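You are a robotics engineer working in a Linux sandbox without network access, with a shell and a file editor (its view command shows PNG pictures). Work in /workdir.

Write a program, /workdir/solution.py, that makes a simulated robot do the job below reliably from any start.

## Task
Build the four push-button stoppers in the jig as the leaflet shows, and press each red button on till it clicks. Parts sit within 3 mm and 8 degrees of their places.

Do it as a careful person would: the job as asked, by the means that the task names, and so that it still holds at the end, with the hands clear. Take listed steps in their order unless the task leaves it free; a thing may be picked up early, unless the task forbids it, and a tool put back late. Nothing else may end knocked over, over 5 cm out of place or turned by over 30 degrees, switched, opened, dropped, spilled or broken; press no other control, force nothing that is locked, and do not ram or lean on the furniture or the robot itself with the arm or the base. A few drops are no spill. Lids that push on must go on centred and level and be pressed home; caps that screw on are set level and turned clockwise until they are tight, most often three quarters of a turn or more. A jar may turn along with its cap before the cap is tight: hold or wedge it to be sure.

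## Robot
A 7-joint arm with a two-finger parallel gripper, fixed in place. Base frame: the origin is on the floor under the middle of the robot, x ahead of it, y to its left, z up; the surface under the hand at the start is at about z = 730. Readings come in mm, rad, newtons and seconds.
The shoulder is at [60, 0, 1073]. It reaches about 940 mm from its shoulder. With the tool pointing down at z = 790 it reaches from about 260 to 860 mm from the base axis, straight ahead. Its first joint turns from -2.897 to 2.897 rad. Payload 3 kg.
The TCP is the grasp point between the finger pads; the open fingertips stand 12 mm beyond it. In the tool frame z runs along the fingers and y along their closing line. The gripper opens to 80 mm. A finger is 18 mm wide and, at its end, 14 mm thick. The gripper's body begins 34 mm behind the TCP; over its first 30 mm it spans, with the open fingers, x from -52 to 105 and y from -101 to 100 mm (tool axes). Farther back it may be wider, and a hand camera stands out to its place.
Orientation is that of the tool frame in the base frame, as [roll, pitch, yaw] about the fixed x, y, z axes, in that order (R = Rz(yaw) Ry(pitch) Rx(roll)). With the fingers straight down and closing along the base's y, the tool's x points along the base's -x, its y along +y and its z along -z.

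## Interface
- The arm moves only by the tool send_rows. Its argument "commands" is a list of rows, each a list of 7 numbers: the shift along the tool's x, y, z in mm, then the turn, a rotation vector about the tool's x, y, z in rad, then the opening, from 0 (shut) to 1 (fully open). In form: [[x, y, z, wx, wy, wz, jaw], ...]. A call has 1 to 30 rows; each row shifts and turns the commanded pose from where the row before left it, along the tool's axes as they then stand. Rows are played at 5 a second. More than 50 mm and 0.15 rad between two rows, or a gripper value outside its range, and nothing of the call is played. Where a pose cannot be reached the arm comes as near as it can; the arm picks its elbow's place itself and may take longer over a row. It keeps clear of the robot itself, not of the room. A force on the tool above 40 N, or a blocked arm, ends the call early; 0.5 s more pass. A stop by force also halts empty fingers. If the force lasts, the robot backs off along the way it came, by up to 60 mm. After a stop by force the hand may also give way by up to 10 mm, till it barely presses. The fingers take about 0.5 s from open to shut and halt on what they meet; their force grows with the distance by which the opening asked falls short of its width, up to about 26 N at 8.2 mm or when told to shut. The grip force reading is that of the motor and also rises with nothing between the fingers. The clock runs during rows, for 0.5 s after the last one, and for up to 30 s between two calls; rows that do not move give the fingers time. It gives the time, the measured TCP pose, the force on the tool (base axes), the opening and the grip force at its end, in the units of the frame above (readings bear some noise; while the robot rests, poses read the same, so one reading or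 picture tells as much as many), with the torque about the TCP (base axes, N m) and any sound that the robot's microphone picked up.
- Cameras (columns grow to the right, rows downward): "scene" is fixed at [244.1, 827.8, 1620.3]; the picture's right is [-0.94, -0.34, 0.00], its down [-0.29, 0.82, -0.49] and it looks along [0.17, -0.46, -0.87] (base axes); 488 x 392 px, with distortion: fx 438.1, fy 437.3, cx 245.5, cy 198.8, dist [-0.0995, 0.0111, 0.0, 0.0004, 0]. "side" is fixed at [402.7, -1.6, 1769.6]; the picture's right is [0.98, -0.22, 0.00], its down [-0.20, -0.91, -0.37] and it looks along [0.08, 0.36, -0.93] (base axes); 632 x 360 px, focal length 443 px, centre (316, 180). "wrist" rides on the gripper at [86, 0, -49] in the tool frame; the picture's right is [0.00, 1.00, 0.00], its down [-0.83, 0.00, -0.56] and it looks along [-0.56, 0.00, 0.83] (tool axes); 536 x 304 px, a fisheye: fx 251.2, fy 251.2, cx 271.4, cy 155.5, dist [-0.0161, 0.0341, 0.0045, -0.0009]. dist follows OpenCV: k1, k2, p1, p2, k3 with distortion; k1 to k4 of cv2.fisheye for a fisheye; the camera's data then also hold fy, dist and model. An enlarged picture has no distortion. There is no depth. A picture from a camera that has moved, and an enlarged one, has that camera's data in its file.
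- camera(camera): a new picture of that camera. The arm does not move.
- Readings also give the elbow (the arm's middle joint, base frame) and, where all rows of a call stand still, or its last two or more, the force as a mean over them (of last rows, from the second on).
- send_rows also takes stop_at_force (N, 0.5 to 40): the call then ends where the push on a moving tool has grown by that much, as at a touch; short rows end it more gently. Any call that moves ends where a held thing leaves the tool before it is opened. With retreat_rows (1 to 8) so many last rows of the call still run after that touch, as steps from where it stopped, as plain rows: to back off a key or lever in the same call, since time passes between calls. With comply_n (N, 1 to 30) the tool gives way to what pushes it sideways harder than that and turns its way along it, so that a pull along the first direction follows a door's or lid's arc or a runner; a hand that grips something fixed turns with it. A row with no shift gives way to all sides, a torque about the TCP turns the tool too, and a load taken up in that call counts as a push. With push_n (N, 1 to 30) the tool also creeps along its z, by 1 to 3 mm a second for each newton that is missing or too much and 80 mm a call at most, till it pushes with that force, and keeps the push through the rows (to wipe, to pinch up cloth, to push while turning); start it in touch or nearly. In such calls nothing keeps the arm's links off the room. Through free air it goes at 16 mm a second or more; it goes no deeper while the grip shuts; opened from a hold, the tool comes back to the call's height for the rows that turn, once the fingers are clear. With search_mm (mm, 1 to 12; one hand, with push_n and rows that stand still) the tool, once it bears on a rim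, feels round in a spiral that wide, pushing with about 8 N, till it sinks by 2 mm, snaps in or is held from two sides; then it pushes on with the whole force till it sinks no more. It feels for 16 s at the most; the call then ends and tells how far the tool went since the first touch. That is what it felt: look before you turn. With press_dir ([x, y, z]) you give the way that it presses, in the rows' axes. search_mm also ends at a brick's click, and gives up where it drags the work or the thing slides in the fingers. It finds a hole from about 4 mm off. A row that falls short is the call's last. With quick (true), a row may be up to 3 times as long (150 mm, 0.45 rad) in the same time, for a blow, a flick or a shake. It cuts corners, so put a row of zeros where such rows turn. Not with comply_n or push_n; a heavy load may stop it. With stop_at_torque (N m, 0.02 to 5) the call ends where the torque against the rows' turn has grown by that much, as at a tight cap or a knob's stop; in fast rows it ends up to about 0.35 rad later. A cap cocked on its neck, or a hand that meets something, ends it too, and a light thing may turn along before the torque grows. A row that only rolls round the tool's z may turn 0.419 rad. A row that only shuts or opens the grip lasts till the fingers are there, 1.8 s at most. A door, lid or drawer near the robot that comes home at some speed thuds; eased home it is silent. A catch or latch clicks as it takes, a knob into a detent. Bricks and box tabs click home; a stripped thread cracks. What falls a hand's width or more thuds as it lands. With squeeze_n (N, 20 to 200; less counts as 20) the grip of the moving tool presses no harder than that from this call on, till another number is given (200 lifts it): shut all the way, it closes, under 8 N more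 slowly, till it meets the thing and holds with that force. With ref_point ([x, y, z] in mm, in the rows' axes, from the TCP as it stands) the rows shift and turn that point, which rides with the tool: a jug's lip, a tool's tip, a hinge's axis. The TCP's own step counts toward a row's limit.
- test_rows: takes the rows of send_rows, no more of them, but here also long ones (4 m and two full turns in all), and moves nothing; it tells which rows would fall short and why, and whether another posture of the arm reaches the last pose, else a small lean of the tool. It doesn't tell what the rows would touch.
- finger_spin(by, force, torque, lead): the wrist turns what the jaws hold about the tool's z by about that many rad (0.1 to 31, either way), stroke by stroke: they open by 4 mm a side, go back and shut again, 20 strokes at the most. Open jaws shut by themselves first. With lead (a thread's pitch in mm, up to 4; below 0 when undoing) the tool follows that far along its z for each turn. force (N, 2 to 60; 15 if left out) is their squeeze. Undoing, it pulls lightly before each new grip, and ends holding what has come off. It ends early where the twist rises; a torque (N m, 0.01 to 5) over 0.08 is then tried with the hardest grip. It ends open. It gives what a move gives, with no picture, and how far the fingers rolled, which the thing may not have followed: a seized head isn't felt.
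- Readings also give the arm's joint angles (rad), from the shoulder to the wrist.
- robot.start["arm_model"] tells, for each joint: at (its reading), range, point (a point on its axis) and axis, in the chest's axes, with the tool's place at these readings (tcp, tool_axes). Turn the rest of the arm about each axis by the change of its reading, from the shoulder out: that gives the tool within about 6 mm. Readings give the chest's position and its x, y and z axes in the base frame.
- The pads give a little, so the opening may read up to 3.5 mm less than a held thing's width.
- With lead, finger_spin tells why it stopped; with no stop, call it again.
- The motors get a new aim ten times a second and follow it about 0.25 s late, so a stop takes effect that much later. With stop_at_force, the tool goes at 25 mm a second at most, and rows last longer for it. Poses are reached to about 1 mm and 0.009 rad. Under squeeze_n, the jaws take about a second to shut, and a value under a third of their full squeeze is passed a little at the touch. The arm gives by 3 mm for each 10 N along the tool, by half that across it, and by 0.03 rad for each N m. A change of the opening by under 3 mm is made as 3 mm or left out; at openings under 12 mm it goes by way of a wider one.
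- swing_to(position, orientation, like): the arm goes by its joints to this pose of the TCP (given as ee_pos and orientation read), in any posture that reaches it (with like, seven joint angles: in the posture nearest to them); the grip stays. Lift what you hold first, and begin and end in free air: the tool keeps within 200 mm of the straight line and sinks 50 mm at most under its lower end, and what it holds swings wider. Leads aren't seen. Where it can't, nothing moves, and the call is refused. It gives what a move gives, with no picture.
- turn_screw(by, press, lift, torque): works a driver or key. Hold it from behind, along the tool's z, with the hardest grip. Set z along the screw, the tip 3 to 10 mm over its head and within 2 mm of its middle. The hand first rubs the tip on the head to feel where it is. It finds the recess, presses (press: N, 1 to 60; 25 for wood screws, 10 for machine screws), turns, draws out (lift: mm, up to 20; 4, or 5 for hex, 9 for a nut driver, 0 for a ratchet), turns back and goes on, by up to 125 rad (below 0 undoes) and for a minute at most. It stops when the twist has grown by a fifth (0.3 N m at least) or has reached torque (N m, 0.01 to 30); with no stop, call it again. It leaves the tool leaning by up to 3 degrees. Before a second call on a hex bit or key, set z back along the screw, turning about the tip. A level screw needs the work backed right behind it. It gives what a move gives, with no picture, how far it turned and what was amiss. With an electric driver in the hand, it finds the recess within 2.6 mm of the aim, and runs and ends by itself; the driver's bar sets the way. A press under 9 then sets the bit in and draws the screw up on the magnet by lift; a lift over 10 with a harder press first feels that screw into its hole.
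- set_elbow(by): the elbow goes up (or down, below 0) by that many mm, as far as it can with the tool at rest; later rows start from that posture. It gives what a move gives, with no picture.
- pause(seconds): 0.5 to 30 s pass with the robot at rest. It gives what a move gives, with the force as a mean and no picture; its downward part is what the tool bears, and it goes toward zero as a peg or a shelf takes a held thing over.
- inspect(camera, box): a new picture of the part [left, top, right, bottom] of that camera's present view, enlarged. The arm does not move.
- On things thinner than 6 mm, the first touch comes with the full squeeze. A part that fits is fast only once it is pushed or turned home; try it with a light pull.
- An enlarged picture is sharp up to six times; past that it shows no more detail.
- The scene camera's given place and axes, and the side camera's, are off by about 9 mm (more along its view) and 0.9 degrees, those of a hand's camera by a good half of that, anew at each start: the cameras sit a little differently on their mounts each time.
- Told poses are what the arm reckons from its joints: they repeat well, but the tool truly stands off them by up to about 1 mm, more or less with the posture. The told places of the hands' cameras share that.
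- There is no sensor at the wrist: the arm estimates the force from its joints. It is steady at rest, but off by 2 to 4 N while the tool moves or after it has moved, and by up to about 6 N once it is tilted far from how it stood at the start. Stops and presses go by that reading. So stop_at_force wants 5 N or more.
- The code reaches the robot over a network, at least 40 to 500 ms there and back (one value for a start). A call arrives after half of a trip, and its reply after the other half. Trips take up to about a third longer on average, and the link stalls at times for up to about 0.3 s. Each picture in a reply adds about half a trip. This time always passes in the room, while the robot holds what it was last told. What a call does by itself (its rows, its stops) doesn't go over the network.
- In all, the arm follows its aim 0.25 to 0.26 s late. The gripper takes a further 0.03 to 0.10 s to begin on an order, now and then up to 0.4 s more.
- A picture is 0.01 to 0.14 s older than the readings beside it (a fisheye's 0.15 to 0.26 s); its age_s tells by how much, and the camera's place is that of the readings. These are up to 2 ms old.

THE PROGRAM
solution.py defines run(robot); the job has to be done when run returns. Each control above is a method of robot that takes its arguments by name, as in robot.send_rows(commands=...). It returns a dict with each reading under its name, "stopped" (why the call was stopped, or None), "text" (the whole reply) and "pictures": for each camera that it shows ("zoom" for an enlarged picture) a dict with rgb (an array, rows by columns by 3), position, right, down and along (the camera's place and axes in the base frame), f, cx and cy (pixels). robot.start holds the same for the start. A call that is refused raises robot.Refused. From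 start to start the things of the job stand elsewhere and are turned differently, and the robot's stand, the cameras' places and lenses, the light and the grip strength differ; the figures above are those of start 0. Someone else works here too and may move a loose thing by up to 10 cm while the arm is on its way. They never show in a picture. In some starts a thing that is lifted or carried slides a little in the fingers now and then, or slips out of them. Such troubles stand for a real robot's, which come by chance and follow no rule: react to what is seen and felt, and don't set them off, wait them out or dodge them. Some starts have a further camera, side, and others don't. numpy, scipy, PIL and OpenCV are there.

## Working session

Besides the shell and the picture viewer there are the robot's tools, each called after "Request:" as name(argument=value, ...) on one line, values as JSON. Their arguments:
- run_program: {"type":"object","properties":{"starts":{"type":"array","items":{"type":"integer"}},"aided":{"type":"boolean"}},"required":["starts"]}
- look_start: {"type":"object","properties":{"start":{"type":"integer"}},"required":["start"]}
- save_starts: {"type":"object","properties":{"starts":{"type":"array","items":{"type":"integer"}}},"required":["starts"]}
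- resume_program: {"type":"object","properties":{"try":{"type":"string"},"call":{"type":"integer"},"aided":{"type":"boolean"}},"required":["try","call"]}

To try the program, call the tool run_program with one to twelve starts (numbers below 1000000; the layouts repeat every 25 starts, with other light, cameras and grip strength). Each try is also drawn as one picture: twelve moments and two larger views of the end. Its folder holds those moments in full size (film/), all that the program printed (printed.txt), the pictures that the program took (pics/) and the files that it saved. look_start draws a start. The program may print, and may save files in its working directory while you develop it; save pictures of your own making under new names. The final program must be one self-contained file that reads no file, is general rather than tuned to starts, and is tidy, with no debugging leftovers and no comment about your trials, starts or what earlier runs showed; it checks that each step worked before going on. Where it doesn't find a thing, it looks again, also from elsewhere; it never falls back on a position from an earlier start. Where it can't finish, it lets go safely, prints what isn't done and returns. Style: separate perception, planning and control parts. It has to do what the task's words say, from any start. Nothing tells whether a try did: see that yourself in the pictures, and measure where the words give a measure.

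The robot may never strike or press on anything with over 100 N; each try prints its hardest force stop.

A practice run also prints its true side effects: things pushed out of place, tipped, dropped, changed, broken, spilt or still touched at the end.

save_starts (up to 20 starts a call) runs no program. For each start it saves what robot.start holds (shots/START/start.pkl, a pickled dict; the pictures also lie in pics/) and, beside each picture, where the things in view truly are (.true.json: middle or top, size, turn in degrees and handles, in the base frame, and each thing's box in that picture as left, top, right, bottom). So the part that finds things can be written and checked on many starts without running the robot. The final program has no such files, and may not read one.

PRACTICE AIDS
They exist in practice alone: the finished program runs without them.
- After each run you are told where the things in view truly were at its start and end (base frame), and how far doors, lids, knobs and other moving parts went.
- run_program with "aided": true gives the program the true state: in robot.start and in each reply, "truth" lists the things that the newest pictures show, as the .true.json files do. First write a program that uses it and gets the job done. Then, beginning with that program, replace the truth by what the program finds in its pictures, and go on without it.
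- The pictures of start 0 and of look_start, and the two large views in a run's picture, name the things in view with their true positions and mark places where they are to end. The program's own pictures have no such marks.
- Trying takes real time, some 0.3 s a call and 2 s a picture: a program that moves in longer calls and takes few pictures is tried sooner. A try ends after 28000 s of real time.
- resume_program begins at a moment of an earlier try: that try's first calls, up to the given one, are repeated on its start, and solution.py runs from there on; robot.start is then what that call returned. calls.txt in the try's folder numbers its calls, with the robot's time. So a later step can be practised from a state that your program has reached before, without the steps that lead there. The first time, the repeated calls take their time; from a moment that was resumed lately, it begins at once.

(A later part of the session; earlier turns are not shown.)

```bash
cd /workdir; cat src/a_model.py
```

```text
"""Builds the four push-button stoppers in the jig, step by step as the leaflet shows.

Lengths are in mm, angles in rad and forces in N. Places are in the base frame.
"""
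from contextlib import suppress
from copy import copy
from dataclasses import dataclass, field, replace
from functools import cached_property
from itertools import combinations, islice

import cv2
import numpy as np
from scipy.ndimage import map_coordinates
from scipy.optimize import least_squares, minimize
from scipy.spatial import cKDTree
from scipy.spatial.transform import Rotation

# ======================================================================================
# The things of the job
# ======================================================================================

X, Y, UP = np.eye(3)
TABLE_HEIGHT = 730.0
PLATE_LENGTH, PLATE_WIDTH, PLATE_HEIGHT = 340.0, 92.0, 10.0
NEST_PITCH = 75.0
CARD_WIDTH, CARD_LENGTH, CARD_LEAN = 425.0, 305.0, np.radians(30)
FULL_OPENING = 80.0


def unit(vector):
    return vector / (np.linalg.norm(vector, axis=-1, keepdims=True) + 1e-12)


def heading(angle):
    """Level unit vectors at these azimuths."""
    return np.stack([np.cos(angle), np.sin(angle), np.zeros_like(angle)], -1)


def azimuth(vector):
    return float(np.arctan2(vector[1], vector[0]))


def cross(a, b):
    return np.array([a[1] * b[2] - a[2] * b[1], a[2] * b[0] - a[0] * b[2], a[0] * b[1] - a[1] * b[0]])


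def turn(rotation_vector):
    return Rotation.from_rotvec(rotation_vector).as_matrix()


def level_distance(a, b):
    return float(np.linalg.norm(a[:2] - b[:2]))


def lattice(*axes):
    """All combinations of the given coordinates, as rows."""
    return np.stack(np.meshgrid(*axes, indexing="ij"), -1).reshape(-1, len(axes)).astype(float)


class Turned:
    """A solid of revolution about z, given by its (r, z) outline."""

    def __init__(self, outline, crisp_from=0.0):
        self.outline = np.array(outline, float)
        self.radius, self.height = self.outline.max(0)
        self.crisp_from = crisp_from          # edges under this height are not matched
        self.variants = [self]
        section = np.zeros((int(self.height * 10) + 2, int(self.radius * 10) + 2), np.uint8)
        cv2.fillPoly(section, [np.round(self.outline * 160).astype(np.int32)], 1, shift=4)
        self.section = cv2.erode(section, np.ones((3, 3), np.uint8)) > 0
        rim = heading(np.linspace(0, 2 * np.pi, 16, endpoint=False))
        self.skin = np.vstack([rim * np.flatnonzero(section[round(z * 10)]).max() / 10 + z * UP
                               for z in np.linspace(0, self.height, int(self.height / 4) + 2)])
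        across = np.arange(-self.radius, self.radius, 2.0)
        flesh = lattice(across, across, np.arange(1, self.height, 3.0))
        self.flesh = flesh[self.contains(flesh)]

    def contains(self, points):
        rows, columns = self.section.shape
        r = np.round(np.hypot(points[..., 0], points[..., 1]) * 10).astype(int)
        z = np.round(points[..., 2] * 10).astype(int)
        within = (z > 0) & (z < rows) & (r < columns)
        return within & self.section[np.clip(z, 0, rows - 1), np.minimum(r, columns - 1)]

    def edges(self, eye, step):
        """Points and tangents of the rims and outlines that are seen from eye."""
        points, tangents = [], []
        eye_radius = np.hypot(eye[0], eye[1])
        for (r, z), (next_r, next_z) in zip(self.outline, np.roll(self.outline, -1, 0)):
            if r <= 0 or z < self.crisp_from:
                continue
            angles = np.linspace(0, 2 * np.pi, max(12, int(2 * np.pi * r / step)), endpoint=False)
            points.append(r * heading(angles) + z * UP)
            tangents.append(heading(angles + np.pi / 2))
            if next_r == r and next_z - z > 2.5 and eye_radius > r:
                wall = np.outer(np.arange(z + step, next_z - step / 2, step), UP)
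                for side in (-1, 1):
                    points.append(wall + r * heading(azimuth(eye) + side * np.arccos(r / eye_radius)))
                    tangents.append(np.tile(UP, (len(wall), 1)))
        points, tangents = np.vstack(points), np.vstack(tangents)
        rays = points[:, None] + unit(eye - points)[:, None] * 0.25 * 1.12 ** np.arange(50)[:, None]
        seen = ~self.contains(rays).any(1)
        return points[seen], tangents[seen]


class Coil(Turned):
    """The spring: a sleeve as a solid, a helix of wire to the eye."""

    TURNS, WIRE = 5, 0.72

    def __init__(self, phase=None):
        super().__init__([(6.3, 0), (7.9, 0), (7.9, 13.6), (6.3, 13.6)])
        self.phase = phase
        if phase is None:
            self.variants = [Coil(p) for p in np.arange(8) * np.pi / 4]

    def edges(self, eye, step):
        turns = np.arange(0, self.TURNS, step / 40) - self.TURNS / 2
        rise = np.interp(abs(turns), [0, .25, .75, 1.25, 1.75, 2.25, 2.5], [0, .8, 2.35, 3.8, 5.15, 5.8, 6.0])
        wire = 7.1 * heading(2 * np.pi * turns + self.phase) + np.outer(6.8 + np.sign(turns) * rise, UP)
        tangents, sight = unit(np.gradient(wire, axis=0)), unit(eye - wire)
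        across = self.WIRE * unit(np.cross(tangents, sight))
        points = np.vstack([wire + across, wire - across])
        tangents, sight = np.tile(tangents, (2, 1)), np.tile(sight, (2, 1))
        gaps = wire[None] - points[:, None]
        ahead = (gaps * sight[:, None]).sum(-1)
        covered = (ahead > 1.5) & ((gaps ** 2).sum(-1) - ahead ** 2 < self.WIRE ** 2)
        seen = ~covered.any(1)
        return points[seen], tangents[seen]


STEM_OUTLINE = [(0, 0), (15.4, 0), (16, 0.6), (16, 4), (5.8, 4), (5.8, 42.2), (5.2, 43), (4.8, 43),
                (4.8, 54.6), (3.4, 56), (0, 56)]
STEM_TIP = Turned(STEM_OUTLINE, crisp_from=41)
NEST_RING = Turned([(16.6, 0), (24, 0), (24, 8.3), (23.3, 9), (18.2, 9), (16.6, 7.4)])
BODY_SHAPE = Turned([(6.3, 0), (19, 0), (20.5, 2), (20.5, 19), (24, 19), (25, 20), (25, 37), (24, 38),
                     (18.9, 38), (17.7, 36.8), (17.7, 22), (6.3, 22)], crisp_from=20)
SEAL_SHAPE = Turned([(7.4, 0), (14.2, 0), (15, 0.8), (15, 8.2), (14.2, 9), (7.4, 9), (6.4, 8), (6.4, 1)])
BUTTON_SHAPE = Turned([(0, 11.5), (5, 11.5), (5, 1.5), (6.7, 0), (15.5, 0), (17, 1.5), (17, 15.5), (15.5, 17), (0, 17)])


@dataclass(frozen=True, eq=False)
class Kind:
    name: str
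    shape: Turned
    width: float          # across the band by which it is held
    hub: float            # height of that band's middle over its foot
    grip: float           # height of the TCP over its foot while it is put in
    seat: float           # height of its foot over the plate when it is home
    let_go: float         # the same where the fingers open; from there it slides home
    face: tuple           # height, inner and outer radius of the face that shows from above
    tint: tuple           # weights of log red, green and blue that set it off from the table
    contrast: float       # the least that this face stands out by in good light
    least_tint: float     # and the part, in the hand's shadow
    squeeze: float = 200
    squash: float = 0.0   # share of its width that it loses in the grip
    reversible: bool = False
    vivid: bool = False   # strongly coloured


STEM = Kind("stem", Turned(STEM_OUTLINE), 11.6, hub=28, grip=38, seat=0, let_go=1,
            face=(4, 7, 14.5), tint=(0, 0, 1), contrast=0.25, least_tint=0.0)
SEAL = Kind("seal", SEAL_SHAPE, 30, hub=4.5, grip=13.7, seat=4, let_go=17,
            face=(9, 8, 13.5), tint=(-1, 0, 1), contrast=0.5, least_tint=0.5, vivid=True,
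            squeeze=20, squash=0.05, reversible=True)
CREAM_BODY = Kind("cream body", BODY_SHAPE, 50, hub=28.5, grip=30, seat=13, let_go=14.5,
                  face=(38, 19.5, 23.5), tint=(0, 0, 1), contrast=0.2, least_tint=0.0)
BLACK_BODY = replace(CREAM_BODY, name="black body", face=(38, 12, 23.5), tint=(-1, 0, 0), contrast=0.35, least_tint=0.6)
SPRING = Kind("spring", Coil(), 15.8, hub=6.8, grip=14.5, seat=35, let_go=50,
              face=(7, 0, 9), tint=(0, 0, 0), contrast=0.02, least_tint=0.0, squeeze=20, reversible=True)
BUTTON = Kind("button", BUTTON_SHAPE, 34, hub=8.5, grip=17.5, seat=50, let_go=50,
              face=(17, 0, 14), tint=(1, -0.5, -0.5), contrast=0.2, least_tint=0.2, vivid=True)
KINDS = (CREAM_BODY, BLACK_BODY, STEM, SEAL, BUTTON, SPRING)


@dataclass(eq=False)
class Part:
    """A part at a pose: foot is the middle of its underside, the last of its axes points up it."""
    kind: Kind
    foot: np.ndarray
    axes: np.ndarray = field(default_factory=lambda: np.eye(3))
    score: float = 0.0        # the share of its edges that was seen
    evidence: float = 0.0     # the length of those edges, less that of the ones that were not

    @classmethod
    def about(cls, kind, middle, axes):
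        return cls(kind, middle - axes[:, 2] * kind.shape.height / 2, axes)

    @property
    def middle(self):
        return self.foot + self.axes[:, 2] * self.kind.shape.height / 2

    @property
    def tilt(self):
        cosine = abs(self.axes[2, 2]) if self.kind.reversible else self.axes[2, 2]
        return float(np.arccos(np.clip(cosine, -1, 1)))

    @property
    def bottom(self):
        return self.skin()[:, 2].min()

    @property
    def astray(self):
        """Whether the part does anything but stand upright on the table."""
        return self.tilt > 0.07 or self.foot[2] > TABLE_HEIGHT + 6

    def moved(self, shift):
        return replace(self, foot=self.foot + shift)

    def skin(self):
        return self.foot + self.kind.shape.skin @ self.axes.T

    def flesh(self):
        return self.foot + self.kind.shape.flesh @ self.axes.T

    def contains(self, points):
        return self.kind.shape.contains((points - self.foot) @ self.axes)

    def overlaps(self, other):
        """Whether the two stand in each other's place."""
        shapes = self.kind.shape, other.kind.shape
        mine, its = (part.foot + np.outer(np.linspace(0.1, 0.9, 5) * shape.height, part.axes[:, 2])
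                     for part, shape in zip((self, other), shapes))
        return np.linalg.norm(mine[:, None] - its, axis=-1).min() < 0.7 * sum(shape.radius for shape in shapes)


@dataclass(eq=False)
class Nest:
    name: str
    floor: np.ndarray
    axis: np.ndarray                              # where the next part is to be centred
    parts: list = field(default_factory=list)

    def seated(self, kind):
        return Part(kind, self.axis + kind.seat * UP)

    def contains(self, points):
        inside = NEST_RING.contains(points - self.floor)
        for part in self.parts:
            inside |= part.contains(points)
        return inside

    def skin(self):
        return np.vstack([self.floor + NEST_RING.skin] + [part.skin() for part in self.parts])


class Jig:
    """The plate with its four nests. It gives the frame (right, away, up) of the table."""

    def __init__(self, origin, facing):
        self.origin, self.facing = np.array(origin, float), facing
        self.axes = np.stack([heading(facing - np.pi / 2), heading(facing), UP], 1)
        self.table = self.origin[2]
        floors = [self.place([(i - 1.5) * NEST_PITCH, 0, PLATE_HEIGHT]) for i in range(4)]
        self.nests = [Nest(name, floor, floor.copy()) for name, floor in zip("ABCD", floors)]

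    def place(self, local):
        return self.origin + np.asarray(local, float) @ self.axes.T

    def local(self, points):
        return (points - self.origin) @ self.axes

    def plate(self, height=PLATE_HEIGHT):
        return self.place(lattice(np.linspace(-0.5, 0.5, 35) * PLATE_LENGTH,
                                  np.linspace(-0.5, 0.5, 10) * PLATE_WIDTH, [height]))

    def contains(self, points):
        return (abs(self.local(points)) < [PLATE_LENGTH / 2, PLATE_WIDTH / 2, PLATE_HEIGHT]).all(-1)

    def square(self, point, half):
        """The area (left, right, near, far) round a point."""
        return np.repeat(self.local(point)[:2], 2) + np.array([-1, 1, -1, 1]) * half

    def built(self):
        return [part for nest in self.nests for part in nest.parts]


@dataclass
class Card:
    """The leaflet, a card that leans back on a prop; foot is the middle of its lower edge."""
    foot: np.ndarray
    facing: float
    lean: float = CARD_LEAN

    def place(self, right, up):
        slope = heading(self.facing) * np.sin(self.lean) + UP * np.cos(self.lean)
        return self.foot + np.multiply.outer(right, heading(self.facing - np.pi / 2)) + np.multiply.outer(up, slope)

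    def contains(self, points):
        ahead, aside = ((points - self.foot) @ heading(angle) for angle in (self.facing, self.facing - np.pi / 2))
        return (abs(aside) < CARD_WIDTH / 2) & (ahead > (points - self.foot)[..., 2] * np.tan(self.lean))

    def skin(self):
        right, up = lattice(np.linspace(-0.5, 0.5, 36) * CARD_WIDTH, np.linspace(0, CARD_LENGTH, 26)).T
        front = self.place(right, up)
        ends = front[abs(right) > 0.49 * CARD_WIDTH]
        behind = [ends + heading(self.facing) * depth for depth in np.arange(15, 230, 15)]
        behind = [p[(p - self.foot) @ heading(self.facing) < 230] for p in behind]
        return np.vstack([front] + behind)


@dataclass
class Table:
    """The table's edges, from the jig's middle; walls holds -1 or 1 for each side that stands against one."""
    left: float
    right: float
    near: float
    far: float
    walls: list
    colour: np.ndarray        # log red, green and blue

    @property
    def area(self):
        return np.array([self.left + 8, self.right - 8, self.near + 12, self.far])

    def clip(self, area, margin=0.0):
        return np.clip(area, np.repeat(self.area[::2], 2) - margin, np.repeat(self.area[1::2], 2) + margin)

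    def wall_gaps(self, right):
        """How far a place so far right is from each wall."""
        return [2 + (self.right - right if side > 0 else right - self.left) for side in self.walls]


@dataclass
class Scene:
    """What is known of the workplace."""
    jig: Jig
    table: Table
    card: Card
    loose: list = field(default_factory=list)
    failed: list = field(default_factory=list)      # poses at which a grasp did not work

    def around(self, part=None):
        """The nests, with what is in them, and the loose parts but one."""
        return self.jig.nests + [other for other in self.loose if other is not part]


@dataclass
class Pose:
    """A pose of the tool whose closing line is level.

    The hand camera looks towards the azimuth yaw; lean swings the fingers that way.
    """
    at: np.ndarray
    yaw: float
    lean: float = 0.0

    @cached_property
    def axes(self):
        ahead, sine, cosine = heading(self.yaw), np.sin(self.lean), np.cos(self.lean)
        return np.stack([-ahead * cosine - UP * sine, heading(self.yaw + np.pi / 2), ahead * sine - UP * cosine], 1)

    def moved(self, shift):
        return replace(self, at=self.at + shift)

    def at_height(self, z):
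        return self.moved((z - self.at[2]) * UP)

    def is_like(self, other):
        return (level_distance(self.at, other.at) < 15
                and abs(self.yaw - other.yaw) < 0.4 and abs(self.lean - other.lean) < 0.1)

    def towards(self, other, share):
        return Pose(self.at + share * (other.at - self.at), self.yaw + share * (other.yaw - self.yaw),
                    self.lean + share * (other.lean - self.lean))

    def steps_to(self, other, step, angle):
        swing = np.hypot(other.yaw - self.yaw, other.lean - self.lean)
        count = int(np.ceil(max(np.linalg.norm(other.at - self.at) / step, swing / angle, 1e-6)))
        return [self.towards(other, (i + 1) / count) for i in range(count)]


def finger_boxes(opening):
    """Lower and upper corners of the fingers' pads and shanks in the tool frame."""
    half = opening / 2
    return np.array([[(-9, half, -9), (9, half + 14, 12)], [(-9, -half - 14, -9), (9, -half, 12)],
                     [(-11, half, -34), (11, half + 27, -9)], [(-11, -half - 27, -34), (11, -half, -9)]], float)


HAND_BOXES = np.array([[(-14, -101, -52), (14, 101, -34)], [(-19, -101, -100), (19, 101, -52)],     # palm
                       [(-30, -58, -100), (30, 58, -34)],
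                       [(-53, -20, -100), (88, 20, -44)], [(-40, -40, -100), (40, 40, -44)],         # camera mount
                       [(60, -22, -110), (101, 22, -53)], [(60, -22, -110), (110, 22, -63)],         # camera
                       [(-28, -88, -160), (28, 88, -100)]], float)                                   # flange
CUBE = lattice([0, 1], [0, 1], [0, 1])


def box_corners(boxes):
    return boxes[:, :1] + CUBE * (boxes[:, 1:] - boxes[:, :1])


@dataclass
class Block:
    """A box that rides with the tool and hides part of a picture."""
    pose: Pose
    box: np.ndarray

    def contains(self, points):
        local = (points - self.pose.at) @ self.pose.axes
        return ((local > self.box[0] - [1.5, 0, 0]) & (local < self.box[1] + [1.5, 0, 1])).all(-1)

    def skin(self):
        return self.pose.at + box_corners(self.box[None] + [[-2], [2]])[0] @ self.pose.axes.T
```

```bash
cd /workdir; sed -n 1,300p src/b_perception.py
```

```text
# ======================================================================================
# Perception
# ======================================================================================

SLIDE = np.eye(6)[:2]         # twists (shift, turn) of a part that stays upright at its height
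FREE = np.diag([1, 1, 1, 0.06, 0.06, 0.06])       # and of one that may lie in any way
GOOD_FIT = 0.4                # share of its edges that confirms a part where it is expected
SURE_FIT = 0.5                # and that shows a part where none was known
PLAIN_FIT = 0.66              # and that leaves no doubt which way it stands
DEPTH_IN_USE = 330.0          # how far behind the jig parts are sought
LOOK_ROUND = 135.0            # and how far round a place, in one picture


class View:
    """A picture with its camera; correction is the mount's error (shift, turn) in the camera's axes."""

    def __init__(self, picture, correction=np.zeros(6), covers=()):
        self.rgb = np.asarray(picture["rgb"])
        self.covers = list(covers)            # the fingers, and what they hold
        self.size = np.array(self.rgb.shape[1::-1])
        self.focal = np.array([picture["f"], picture.get("fy", picture["f"])])
        self.centre = np.array([picture["cx"], picture["cy"]]) - 0.5
        self.model, self.dist = picture.get("model"), picture.get("dist")
        left, _, right = np.linalg.svd(np.array([picture["right"], picture["down"], picture["along"]], float).T)
        self.told = np.array(picture["position"], float), left @ right
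        self.log = np.log(self.rgb.astype(np.float32) + 20)
        self.slopes, self.heeded = {}, np.float32(1)
        self.correct(correction)

    def correct(self, correction):
        position, axes = self.told
        self.eye, self.axes = position + axes @ correction[:3], axes @ turn(correction[3:])
        return self

    def project(self, points):
        local = (np.asarray(points, float) - self.eye) @ self.axes
        if self.model == "fisheye":
            off_axis = np.linalg.norm(local[..., :2], axis=-1, keepdims=True)
            angle = np.minimum(np.arctan2(off_axis, local[..., 2:]), 1.5)
            flat = unit(local[..., :2]) * angle * np.polyval([*self.dist[3::-1], 1], angle ** 2)
        else:
            flat = local[..., :2] / np.maximum(local[..., 2:], 1.0)
            if self.model is not None:
                square = np.minimum((flat ** 2).sum(-1, keepdims=True), 1.2)
                flat = flat * np.polyval([self.dist[4], self.dist[1], self.dist[0], 1], square)
        return flat * self.focal + self.centre

    def shows(self, pixels, margin=3):
        return ((pixels >= margin) & (pixels <= self.size - 1 - margin)).all(-1)

    def scale(self, point):
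        """Pixels to a millimetre at a point."""
        return self.focal[0] / max((point - self.eye) @ self.axes[:, 2], 20.0)

    def may_hide(self, thing, part):
        """Whether a thing comes near the line of sight to a part."""
        sight, offsets = unit(part.middle - self.eye), thing.skin() - self.eye
        aside = offsets - np.outer(offsets @ sight, sight)
        return np.linalg.norm(aside, axis=1).min() < np.hypot(part.kind.shape.radius, part.kind.shape.height / 2) + 15

    def edge_strength(self, pixels, normals, blur):
        blur = 1.4 ** max(0, round(np.log(blur) / np.log(1.4)))
        if blur not in self.slopes:
            slopes = (cv2.Sobel(self.log, -1, *order) * self.heeded for order in ((1, 0), (0, 1)))
            self.slopes[blur] = [cv2.GaussianBlur(slope, (0, 0), blur) * (blur / 8) for slope in slopes]
        across, down = (read(slope, pixels) for slope in self.slopes[blur])
        return np.linalg.norm(across * normals[..., :1] + down * normals[..., 1:], axis=-1)

    def without(self, points):
        """The view, blind to the edges at these points."""
        other, marks = copy(self), np.ones(self.rgb.shape[:2], np.uint8)
        for point, pixel in zip(points, self.project(points)):
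            if self.shows(pixel, -5):
                cv2.circle(marks, np.round(pixel).astype(int).tolist(), round(1.2 + 0.5 * self.scale(point)), 0, -1)
        other.slopes, other.heeded = {}, np.float32(marks[..., None])
        return other

    def normals(self, points, tangents):
        pixels = self.project(points)
        along = unit(self.project(points + 0.1 * tangents) - pixels)
        return pixels, np.stack([along[:, 1], -along[:, 0]], -1)

    def paint(self, mask, points, value, grow=0):
        hull = cv2.convexHull(np.clip(self.project(points), -2e4, 2e4).astype(np.int32))
        cv2.fillConvexPoly(mask, hull, value)
        if grow:
            cv2.polylines(mask, [hull], True, value, int(2 * grow) + 1)


def read(image, pixels):
    """The image's values at a two-dimensional array of pixels."""
    pixels = pixels.astype(np.float32)
    return cv2.remap(image, pixels[..., 0], pixels[..., 1], cv2.INTER_LINEAR)


def annulus(inner, outer, cell):
    span = np.arange(-int(outer / cell), int(outer / cell) + 1) * cell
    radius = np.hypot(*np.meshgrid(span, span))
    mask = ((radius >= inner) & (radius <= outer)).astype(np.float32)
    return mask / mask.sum()


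def peaks(response, least, spacing, count):
    """Indices of the highest local maxima."""
    found = np.argwhere((response == cv2.dilate(response, np.ones((spacing, spacing)))) & (response > least))
    return [tuple(index) for index in found[np.argsort(-response[tuple(found.T)])][:count]]


def blueness(rgb):
    rgb = rgb.astype(np.float32)
    return np.clip((rgb[..., 2] - rgb[..., :2].mean(-1)) / (rgb.mean(-1) + 25), 0, 0.6)


def find_jig(view, table):
    """The row of four blue nests, roughly, or None."""
    cell = 3.0
    xs, ys = np.arange(-300, 1100, cell), np.arange(-1000, 1000, cell)
    ground = lattice(xs, ys, [table + PLATE_HEIGHT + 2]).reshape(len(xs), len(ys), 3)
    blue = read(blueness(view.rgb), view.project(ground))
    response = cv2.filter2D(blue, -1, annulus(16, 25, cell)) - (
        cv2.filter2D(blue, -1, annulus(0, 11, cell)) + cv2.filter2D(blue, -1, annulus(29, 33, cell))) / 2
    rings = np.array(peaks(response, 0.03, 9, 14), float)
    rows = []
    for i, first in enumerate(rings):
        for last in rings[:i]:
            if abs(np.linalg.norm(last - first) * cell - 3 * NEST_PITCH) < 25:
                strength = map_coordinates(response, np.linspace(first, last, 4).T, order=1)
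                rows.append((strength.mean() + strength.min(), strength.min(), first, last))
    if not rows:
        return None
    _, weakest, first, last = max(rows, key=lambda row: row[0])
    if weakest < 0.01:
        return None
    origin = np.array([*((first + last) / 2 * cell + [xs[0], ys[0]]), table])
    facing = azimuth(last - first) + np.pi / 2
    return Jig(origin, azimuth(heading(facing) * np.sign(heading(facing) @ origin)))


def nest_edges(jig, eye):
    """Points where the nests stand against the bright plate, and the directions off the blue."""
    points, outward = [], []
    arc = np.linspace(-1.2, 1.2, 24)
    for nest in jig.nests:
        near = azimuth(eye - nest.floor)
        for radius, z, angles, sign in ((24, 8.3, near + np.pi + arc, 1), (24, 0, near + arc, 1),
                                        (16.6, 7.4, near + 0.6 * arc, -1), (16.6, 0, near + np.pi + 0.6 * arc, -1)):
            points.append(nest.floor + radius * heading(angles) + z * UP)
            outward.append(sign * heading(angles))
    return np.vstack(points), np.vstack(outward)


def calibrate(views, jig):
    """The hand camera's mounting error and the exact jig, from views of the empty nests.

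    Also gives the median distance, in pixels, of the edges from where they should be.
    """
    def unpack(state):
        return state[:6], Jig(jig.origin + state[6:9], jig.facing + state[9])

    rim = np.vstack([nest.floor + 21 * heading(np.linspace(0, 2 * np.pi, 24)) + 4 * UP for nest in jig.nests])
    shifts = lattice(np.arange(-36, 37), np.arange(-36, 37))[:, None]
    seen = []
    for view in views:
        blue = cv2.GaussianBlur(np.minimum(blueness(view.rgb), 0.3), (0, 0), 3)
        tried = view.project(rim) + shifts
        seen.append(tried[read(blue, tried).mean(1).argmax()])

    def coarse_misfit(state):
        errors = [(view.correct(state[:6]).project(rim + state[6:9]) - pixels).ravel()
                  for view, pixels in zip(views, seen)]
        return np.concatenate(errors + [state[:3] * 0.3, state[3:6] * 200, state[8:9]])

    state = np.append(least_squares(coarse_misfit, np.zeros(9)).x, 0.0)
    brightness = [cv2.GaussianBlur(view.rgb[..., :2].sum(-1, dtype=np.float32), (0, 0), 0.7) for view in views]
    for reach in (8, 5, 3, 2, 2):
        correction, found = unpack(state)
        matches = []
        for view, image in zip(views, brightness):
            points, outward = nest_edges(found, view.correct(correction).eye)
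            pixels, normals = view.normals(points, np.cross(UP, outward))
            normals *= np.sign(((view.project(points + 0.1 * outward) - pixels) * normals).sum(1))[:, None]
            offsets = np.arange(-reach - 0.5, reach + 0.51, 0.25)
            lines = pixels[:, None] + normals[:, None] * offsets[:, None]
            profile = map_coordinates(image, lines[..., ::-1].transpose(2, 0, 1), order=3)
            rise = profile[:, 4:] - profile[:, :-4]
            best = rise.argmax(1)
            usable = (best > 0) & (best < rise.shape[1] - 1) & (rise.max(1) > 15) & view.shows(pixels, 10)
            matches.append((pixels + normals * offsets[2:-2][best][:, None], normals, usable))

        def misfit(state):
            correction, trial = unpack(state)
            edges = [view.correct(correction).project(nest_edges(trial, view.eye)[0]) for view in views]
            errors = [((edge - pixels) * normals).sum(1)[usable]
                      for edge, (pixels, normals, usable) in zip(edges, matches)]
            return np.concatenate(errors + [np.full(20, trial.table - jig.table)])

        scales = [1] * 3 + [0.003] * 3 + [1] * 3 + [0.01]
        result = least_squares(misfit, state, loss="soft_l1", f_scale=0.5, x_scale=scales)
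        state = result.x
    return (*unpack(state), float(np.median(abs(result.fun))) if len(result.fun) > 600 else np.inf)


def find_table(view, jig):
    """The table's edges and the pale walls that it stands against, or None."""
    image = cv2.GaussianBlur(view.log, (0, 0), 0.6)
    edges, walls = [], []
    for side, outward, along, least in ((-1, -X, np.outer(np.linspace(-200, 20, 40), Y), 260),
                                        (1, X, np.outer(np.linspace(-200, 20, 40), Y), 260),
                                        (0, -Y, np.outer(np.linspace(-380, 380, 40), X), 100)):
        offsets = np.arange(least, least + 400.0)
        pixels = view.project(jig.place(offsets[:, None, None] * outward + along))
        values, shown = read(image, pixels), view.shows(pixels)
        steps = (values[8:] - values[:-8]) * (shown[8:] & shown[:-8])[..., None]
        strength = np.median(np.linalg.norm(steps, axis=-1), axis=1)
        if strength.max() < 0.25:
            return None
        first = np.argmax(strength > 0.25)
        edge = first + strength[first:first + 12].argmax()
        edges.append((offsets[edge] + 4) * outward.sum())
        beyond = values[edge + 10:edge + 40].mean(0) - values[max(edge - 30, 0):edge - 2].mean(0)
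        if side and np.median(beyond.min(-1)) > 0.05:
            walls.append(side)
    top = view.project(jig.place(lattice(np.linspace(-300, 300, 20), np.linspace(-180, -70, 6), [0])))
    return Table(*edges, DEPTH_IN_USE, walls, np.median(read(image, top[None])[0], axis=0))


def find_card(views, jig):
    """The leaflet, by its foot and lower sides against the dark table, or None."""
    images = [cv2.GaussianBlur(view.log[..., 2], (0, 0), 0.8) for view in views]
    along, up = np.linspace(-0.48, 0.48, 50) * CARD_WIDTH, np.linspace(5, 110, 15)

    def card_at(state):
        return Card(jig.place([state[0], state[1], 0]), jig.facing + state[2])

    def misfit(state, gap):
        card, steps = card_at(state), []
        inner, outer = (np.vstack([card.place(along, np.full(50, 1 + inset))]
                                  + [card.place(np.full(15, side * (CARD_WIDTH / 2 - inset)), up) for side in (-1, 1)])
                        for inset in (gap, -gap))
        for view, image in zip(views, images):
            pixels = view.project(np.stack([inner, outer]))
            values = read(image, pixels)
            steps.append(np.clip(values[0] - values[1], -0.2, 0.5) * view.shows(pixels).all(0))
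        return -np.mean(steps)

    guesses = lattice(np.arange(-200, 201, 16), np.arange(90, 300, 8), np.radians(np.arange(-15, 16, 3)))
    state = min(guesses, key=lambda guess: misfit(guess, 7))
    for gap in (5, 2.5):
        simplex = state + np.vstack([np.zeros(3), np.diag([1, 1, 0.004]) * gap])
        result = minimize(misfit, state, args=(gap,), method="Nelder-Mead", options={"initial_simplex": simplex})
        state = result.x
    return card_at(state) if result.fun < -0.2 else None


def read_body_order(view, card):
    """The bodies of nests A to D in the leaflet's step 4, each drawn over a red arrow, or None."""
    cell = 0.5
    right, up = np.meshgrid(np.arange(100, 205, cell), np.arange(235, 165, -cell))
    panel = read(view.log, view.project(card.place(right, up)))
    panel = panel - np.percentile(panel.reshape(-1, 3), 75, axis=0)
    red = panel[..., 0] - panel[..., 1:].mean(-1)
    count, _, boxes, middles = cv2.connectedComponentsWithStats((red > max(0.25, 0.5 * red.max())).astype(np.uint8))
    arrows = sorted(range(1, count), key=lambda i: -boxes[i, cv2.CC_STAT_AREA])[:4]
    arrows.sort(key=lambda i: middles[i, 0])
    if len(arrows) < 4 or np.ptp(np.diff(middles[arrows, 0])) * cell > 4:
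        return None
    shades = []
    for i in arrows:
        column, top = int(middles[i, 0]), boxes[i, cv2.CC_STAT_TOP]
        shades.append(np.mean(panel[max(0, top - 18):max(1, top - 4), max(0, column - 8):column + 9, 1]))
    ranked = np.sort(shades)
    if not ranked[2] - ranked[1] > 0.2:
        return None
    return [BLACK_BODY if shade <= ranked[1] else CREAM_BODY for shade in shades]


def in_sight(view, points, part, covers):
    """Which of a part's points are hidden by none of the covers, nor by the hand."""
    sight, seen = unit(view.eye - points), np.ones(len(points), bool)
    for cover in view.covers + list(covers):
        if view.may_hide(cover, part):
            seen &= ~cover.contains(points[:, None] + sight[:, None] * np.arange(1, 110, 1.5)[:, None]).any(1)
    return seen


def visible_edges(view, shape, part, step, covers):
    """A shape's edges at a part's pose that the view shows, from its foot in the base's axes."""
    points, tangents = shape.edges((view.eye - part.foot) @ part.axes, step)
    points, tangents = points @ part.axes.T, tangents @ part.axes.T
    pixels = view.project(points + part.foot)
    cells = np.round(pixels / max(0.7 * step * view.scale(part.foot), 1.0)) @ [1, 1e4]
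    distinct = np.unique(cells, return_index=True)[1]
    distinct = distinct[view.shows(pixels[distinct])]
    seen = distinct[in_sight(view, points[distinct] + part.foot, part, covers)]
    return points[seen], tangents[seen]


def search_shape(view, shape, part, reach, covers):
    """The part, shifted level by up to reach to where the shape meets most edges."""
    points, tangents = visible_edges(view, shape, part, 1.5, covers)
```

```bash
cd /workdir; sed -n 301,600p src/b_perception.py
```

```text
    if len(points) < 12:
        return replace(part, score=0.0, evidence=-np.inf)
    foot, (_, normals) = part.foot, view.normals(points + part.foot, tangents)
    for cell, count in ((reach / 8, 8), (reach / 32, 4)):
        steps = np.arange(-count, count + 1) * cell
        shifts = lattice(steps, steps, [0])[:, None]
        pixels = view.project(points + foot + shifts)
        strength = view.edge_strength(pixels, normals[None], cell * view.scale(foot) * 0.6)
        scores = (strength / (strength + 0.04)).mean(1)
        foot = foot + shifts[scores.argmax(), 0]
    return replace(part, foot=foot, score=scores.max(), evidence=(scores.max() - 0.3) * len(points))


def match_edges(view, middle, arms, tangents, spread, twists):
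    """Finds the picture's edges near the given ones.

    Gives how far off they lie, how far to trust each, whether it counts as seen, and how each twist moves it.
    """
    pixels, normals = view.normals(middle + arms, tangents)
    offsets = np.arange(-2 * spread, 2 * spread + 0.1, 0.25)
    strength = view.edge_strength(pixels[:, None] + normals[:, None] * offsets[:, None], normals[:, None], 1)
    inner, offsets = strength[:, 1:-1], offsets[1:-1]
    ridge = inner * ((inner >= strength[:, :-2]) & (inner > strength[:, 2:]))
    best = (ridge / (ridge + 0.03) * np.exp(-0.5 * (offsets / spread) ** 2)).argmax(1)
    errors, ridge = offsets[best], ridge[np.arange(len(best)), best]
    weights = (ridge / (ridge + 0.03)) ** 2 / (1 + (2 * errors / spread) ** 2)
    slopes = np.stack([((view.project(middle + arms + 0.01 * (twist[:3] + np.cross(twist[3:], arms))) - pixels)
                        * normals).sum(1) * 100 for twist in twists], 1)
    return errors, weights, (abs(errors) < 1.5) & (ridge > 0.015), slopes


def refine_shape(views, shape, part, twists, covers):
    """The part, moved along the twists till the shape lies on the pictures' edges."""
    edges = [visible_edges(view, shape, part, 0.7, covers) for view in views]
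    if min(len(points) for points, _ in edges) < 25:
        return replace(part, score=0.0, evidence=-np.inf)
    middle, swing = part.middle, np.eye(3)
    for spread in (4, 3, 3, 2, 2, 1.5, 1.5):
        matches = [match_edges(view, middle, (points + part.foot - part.middle) @ swing.T, tangents @ swing.T,
                               spread, twists) for view, (points, tangents) in zip(views, edges)]
        errors, weights, seen, slopes = (np.concatenate(column) for column in zip(*matches))
        stiffness = slopes.T @ (slopes * weights[:, None]) + np.eye(len(twists))
        step = np.linalg.solve(stiffness, slopes.T @ (weights * errors)) @ twists
        middle, swing = middle + step[:3], turn(step[3:]) @ swing
    moved = Part.about(part.kind, middle, swing @ part.axes)
    return replace(moved, score=seen.mean(), evidence=0.7 * (seen - 0.4).sum())


def fit_part(view, part, reach, twists=SLIDE, covers=(), shape=None):
    """The part's pose in a view, from a guess."""
    variants = (shape or part.kind.shape).variants
    tries = [(search_shape(view, variant, part, reach, covers), variant) for variant in variants]
    tries.sort(key=lambda found: -found[0].score)
    fits = [refine_shape([view], variant, found, twists, covers) for found, variant in tries[:3]]
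    return max(fits, key=lambda fit: fit.score)


def fit_held(view, expected, tool):
    """The pose of a held part, which may have slid along the pads or swung between them."""
    squash = expected.kind.squash
    pressed = replace(expected, axes=tool @ np.diag([1 + 0.6 * squash, 1 - squash, 1]) @ tool.T @ expected.axes)
    twists = np.vstack([FREE[:3], np.concatenate([np.zeros(3), tool[:, 1] / 15])])

    def fit_from(drop, pitch):
        guess = Part.about(pressed.kind, pressed.middle - drop * UP, turn(pitch * tool[:, 1]) @ pressed.axes)
        return fit_part(view, fit_part(view, guess, 4, twists), 1, twists)

    best = fit_from(0, 0)
    if best.score < 0.55 or np.linalg.norm(best.foot - expected.foot) > 2.5:
        others = [fit_from(drop, pitch) for drop, pitch in ((3, 0), (6, 0), (11, 0), (-4, 0), (2, 0.3), (2, -0.3))]
        best = max([best] + others, key=lambda fit: fit.score + 0.06 * (fit is best))
    left, _, right = np.linalg.svd(best.axes)
    sight = unit(expected.middle - view.eye)          # one view tells little about depth
    return replace(best, axes=left @ right).moved(-0.7 * sight * ((best.middle - expected.middle) @ sight))


def mask_out(view, scene, things):
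    """Mask of the picture without the things (each a set of points), the leaflet, the table's edge and the hand."""
    mask, table = np.ones(view.rgb.shape[:2], np.uint8), scene.table
    edge = scene.jig.place(lattice(np.linspace(table.left, table.right, 40), [table.near - 25, table.near + 4], [0]))
    for points in things + [scene.card.skin(), edge] + [cover.skin() for cover in view.covers]:
        ahead = points[(points - view.eye) @ view.axes[:, 2] > 15]
        if len(ahead) > 2:
            view.paint(mask, ahead, 0, grow=2 * view.scale(scene.jig.origin))
    return mask


def roughness(view):
    """How much fine detail there is about each pixel."""
    grey = view.log.mean(-1)
    return np.minimum(abs(cv2.GaussianBlur(grey, (0, 0), 0.8) - cv2.GaussianBlur(grey, (0, 0), 3.0)), 0.2)


class Ground:
    """An area (left, right, near, far) of the table at some height, as a view shows it."""

    CELL = 1.5

    def __init__(self, view, jig, area, height, mask):
        rights, aways = (np.arange(low - 40, high + 40, self.CELL) for low, high in (area[:2], area[2:]))
        local = lattice(rights, aways, [height]).reshape(len(rights), len(aways), 3)
        self.inside = ((local[..., :2] >= area[::2]) & (local[..., :2] <= area[1::2])).all(-1)
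        self.points = jig.place(local)
        self.pixels, self.scale = view.project(self.points), view.scale(self.points.mean((0, 1)))
        self.valid = read(mask.astype(np.float32), self.pixels)

    def mean(self, feature, inner, outer):
        """A feature's mean over a ring round each place, and the share of that ring that is seen."""
        values = read(cv2.GaussianBlur(feature, (0, 0), max(0.5, 0.5 * self.scale)), self.pixels) * self.valid
        kernel = annulus(inner, outer, self.CELL)
        share = cv2.filter2D(self.valid, -1, kernel)
        return cv2.filter2D(values, -1, kernel) / (share + 1e-3), share

    def best(self, response, least, count):
        return [self.points[index] for index in peaks(response * self.inside, least, 21, count)]


def likely_places(view, jig, kind, mask, area):
    """Feet of the places in an area where something stands out from the table as this kind does."""
    height, inner, outer = kind.face
    ground = Ground(view, jig, area, height, mask)
    feature = roughness(view) if kind is SPRING else view.log @ np.float32(kind.tint)
    face, face_seen = ground.mean(feature, inner, outer)
    around, around_seen = ground.mean(feature, kind.shape.radius + 5, kind.shape.radius + 11)
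    response = (face - (2 if kind is SPRING else 1) * around) * ((face_seen > 0.7) & (around_seen > 0.35))
    return [point - height * UP for point in ground.best(response, kind.contrast, 6)]


def wire_detail(view, part):
    """How much detail of the size of a spring's wire there is about each pixel."""
    grey, scale = view.log.mean(-1), view.scale(part.foot)
    return abs(cv2.GaussianBlur(grey, (0, 0), max(0.5, 0.3 * scale)) - cv2.GaussianBlur(grey, (0, 0), 1.2 * scale))


def has_looks(view, part, table, covers=()):
    """Whether the picture has the part's colour, or a spring's detail, where the part is taken to show."""
    flesh = part.flesh()[::len(part.kind.shape.flesh) // 300 + 1]
    pixels = np.clip(view.project(flesh[in_sight(view, flesh, part, covers)]), 0, view.size - 1)[None]
    if pixels.size == 0:
        return False
    excess = read(view.log, pixels)[0] - table.colour
    if (np.median(abs(excess[:, 2] - excess[:, 0] - 0.2)) > 0.28) != part.kind.vivid:
        return False
    if part.kind is SPRING:
        return read(wire_detail(view, part), pixels).mean() > 0.045
    return np.percentile(excess @ part.kind.tint, 80) > part.kind.least_tint


def is_right_way_up(view, part):
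    """Whether the picture does not rather show the part with its other end up."""
    if part.kind.reversible or part.kind is STEM or part.astray:
        return True
    return fit_part(view, Part.about(part.kind, part.middle, turn(np.pi * X)), 4).evidence < 1.16 * part.evidence


def fit_mapped(view, scene, part):
    """A mapped part as a view shows it now, or None; where it is hidden, the map holds."""
    covers = scene.around(part)
    if in_sight(view, part.skin(), part, covers).mean() < 0.4:
        return part
    seen = fit_part(view, part, 6, covers=covers)
    borne_out = seen.score > GOOD_FIT and has_looks(view, seen, scene.table, covers) and is_right_way_up(view, seen)
    return seen if borne_out else None


def spot_parts(view, scene, area):
    """The parts that stand upright in an area (left, right, near, far) of the bare table."""
    mask, parts = mask_out(view, scene, [scene.jig.plate()] + [nest.skin() for nest in scene.jig.nests]), []
    for kinds in (KINDS[:-1], KINDS[-1:]):          # the slight springs are sought in what is left
        fits = [fit_part(view, Part(kind, foot), 4 if kind is SPRING else 12)
                for kind in kinds for foot in likely_places(view, scene.jig, kind, mask, area)]
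        for part in sorted(fits, key=lambda fit: -fit.evidence):
            if part.score < SURE_FIT or read(mask, view.project(part.skin())[None]).mean() < 0.7:
                continue
            if has_looks(view, part, scene.table) and not any(part.overlaps(other) for other in parts):
                view.paint(mask, part.skin(), 0, grow=2 * view.scale(part.foot))
                if is_right_way_up(view, part):
                    parts.append(part)
    return parts


def fit_seated(view, nest, kind, table, in_doubt):
    """The part of this kind that sits home in a nest, or None; in doubt, the picture must show it more clearly."""
    part = fit_part(view, nest.seated(kind), 3, covers=[nest])
    if in_doubt and not (part.score > 0.57 if kind is SPRING else has_looks(view, part, table)):
        return None
    return part if part.score > GOOD_FIT and level_distance(part.foot, nest.floor) < 2.8 else None


def find_axis(view, nest):
    """Where the tip of a nest's stem stands, at the height of the plate."""
    tip = fit_part(view, nest.seated(STEM), 2, covers=nest.parts[1:], shape=STEM_TIP)
    top = nest.parts[-1].foot - nest.parts[-1].kind.seat * UP
    return tip.foot if tip.score > GOOD_FIT and level_distance(tip.foot, top) < 1.8 else top


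def attitudes(kind):
    """Axes for all the ways that a fallen part may lie."""
    tilts = (0, 22, 45, 68, 90) if kind.reversible else (0, 25, 50, 77, 102, 130, 155, 180)
    return [turn(angle * UP) @ turn(tilt * Y) for tilt in np.radians(tilts)
            for angle in np.linspace(0, 2 * np.pi, 1 + int(20 * np.sin(tilt)), endpoint=False)]


def fit_any_way(view, scene, kind, middle, reach):
    """The likeliest poses of a part that lies in any way near a point, best first, each with its shape."""
    covers = scene.around()
    tries = [(search_shape(view, shape, Part.about(kind, middle, axes), reach, covers), shape)
             for axes in attitudes(kind) for shape in kind.shape.variants[::3]]
    tries.sort(key=lambda found: -found[0].evidence)
    fits = [(refine_shape([view], shape, refine_shape([view], shape, part, FREE, covers), FREE, covers), shape)
            for part, shape in tries[:10]]
    fits = [(part, shape) for part, shape in fits if has_looks(view, part, scene.table, covers)]
    return sorted(fits, key=lambda fit: -fit[0].evidence)


def known_edges(view, scene):
    """Points on the edges that the jig and the mapped parts make in a view."""
    jig, covers = scene.jig, scene.around()
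    corners = np.array([(-1, -1), (1, -1), (1, 1), (-1, 1)]) * [PLATE_LENGTH / 2, PLATE_WIDTH / 2]
    rim = np.vstack([np.linspace(a, b, 400) for a, b in zip(corners, np.roll(corners, 1, 0))])
    things = [(NEST_RING, Part(STEM, nest.floor)) for nest in jig.nests]
    things += [(part.kind.shape.variants[0], part) for part in scene.loose + jig.built()]
    return np.vstack([jig.place(np.insert(rim, 2, height, axis=1)) for height in (0, PLATE_HEIGHT)]
                     + [part.foot + visible_edges(view, shape, part, 0.7, covers)[0] for shape, part in things])


def meets(scene, part):
    """The largest share of a part that lies within any one thing."""
    return max(thing.contains(part.flesh()).mean() for thing in scene.around() + [scene.jig, scene.card])


def come_to_rest(view, scene, part):
    """The part, moved on along the line of sight till it bears on something."""
    for _ in range(50):
        if part.bottom < scene.jig.table + 1 or meets(scene, part):
            break
        part = part.moved(2 * unit(part.middle - view.eye))
    return part


def could_lie(scene, part):
    """Whether a part that is not yet mapped could be at rest at this pose."""
    height = part.bottom - scene.jig.table
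    borne = abs(height) < 4 or (height > 0 and meets(scene, part.moved(-6 * UP)) > 0)
    mapped = any(part.overlaps(other) for other in scene.loose if other.kind is part.kind)
    return borne and not mapped and meets(scene, part) < 0.2


def suspect_places(view, scene, kind, place):
    """Points round a place where a fallen part of this kind seems to lie, the likeliest first."""
    jig, edges = scene.jig, known_edges(view, scene)
    rings, parts = [nest.floor + NEST_RING.skin for nest in jig.nests], scene.loose + jig.built()
    known, view = rings + [part.skin() for part in parts], view.without(edges)
    mask = mask_out(view, scene, known) * cv2.erode(view.heeded, np.ones((7, 7)))
    ground = Ground(view, jig, scene.table.clip(jig.square(place, LOOK_ROUND)), 5 + kind.shape.radius * 0.7, mask)
    detail, seen = ground.mean(roughness(view), 0, kind.shape.radius + 3)
    places = ground.best(detail * seen, 0.006, 5)
    solid = np.vstack(known + [jig.plate()])
    for spot in place[:2] + lattice(np.arange(-60, 61, 30), np.arange(-60, 61, 30)):          # on top of other things
        under = solid[np.linalg.norm(solid[:, :2] - spot, axis=1) < 20]
        if len(under):
            places.append(np.append(spot, min(under[:, 2].max() + 8, jig.table + 55)))
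    unlike = mask_out(view, scene, [part.skin() for part in parts if part.kind is kind])
    bare = mask_out(view, scene, known)

    def merit(fit):
        pixels = view.project(fit.skin())[None]
        return fit.evidence * (read(unlike, pixels).mean() > 0.3) * (1 if read(bare, pixels).mean() > 0.25 else 0.5)

    fits = [fit for place in places for fit, _ in fit_any_way(view, scene, kind, place, kind.shape.radius + 6)[:2]]
    suspects = []
    for fit in sorted(fits, key=merit, reverse=True):
        if merit(fit) > 10 and all(level_distance(fit.middle, other.middle) > 20 for other in suspects):
            suspects.append(fit)
    return [come_to_rest(view, scene, fit).middle for fit in suspects[:3]]


def fit_fallen(views, scene, kind, middle):
    """The pose of a part near a point, from views of it from two sides; or None."""
    covers, fits = scene.around(), []
    for view, other in (views, views[::-1]):
        for part, shape in fit_any_way(view, scene, kind, middle, kind.shape.radius + 6)[:4]:
            ray = unit(part.middle - view.eye)
            along = [search_shape(other, shape, part.moved(ray * depth), 1.5, covers)
                     for depth in np.arange(-36, 37, 2.0)]
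            depth = (max(along, key=lambda fit: fit.score).foot - part.foot) @ ray
            fit = refine_shape(views, shape, part.moved(ray * depth), FREE, covers)
            fits += [refine_shape(views, variant, fit, FREE, covers) for variant in kind.shape.variants]
    fits = [fit for fit in fits if fit.score > SURE_FIT and could_lie(scene, fit)]
    best = max(fits, key=lambda fit: fit.evidence, default=None)
    if best and best.tilt < 0.15 and abs(best.bottom - scene.jig.table) < 3:
        return Part(kind, np.append(best.middle[:2], scene.jig.table), score=best.score)
    return best
```

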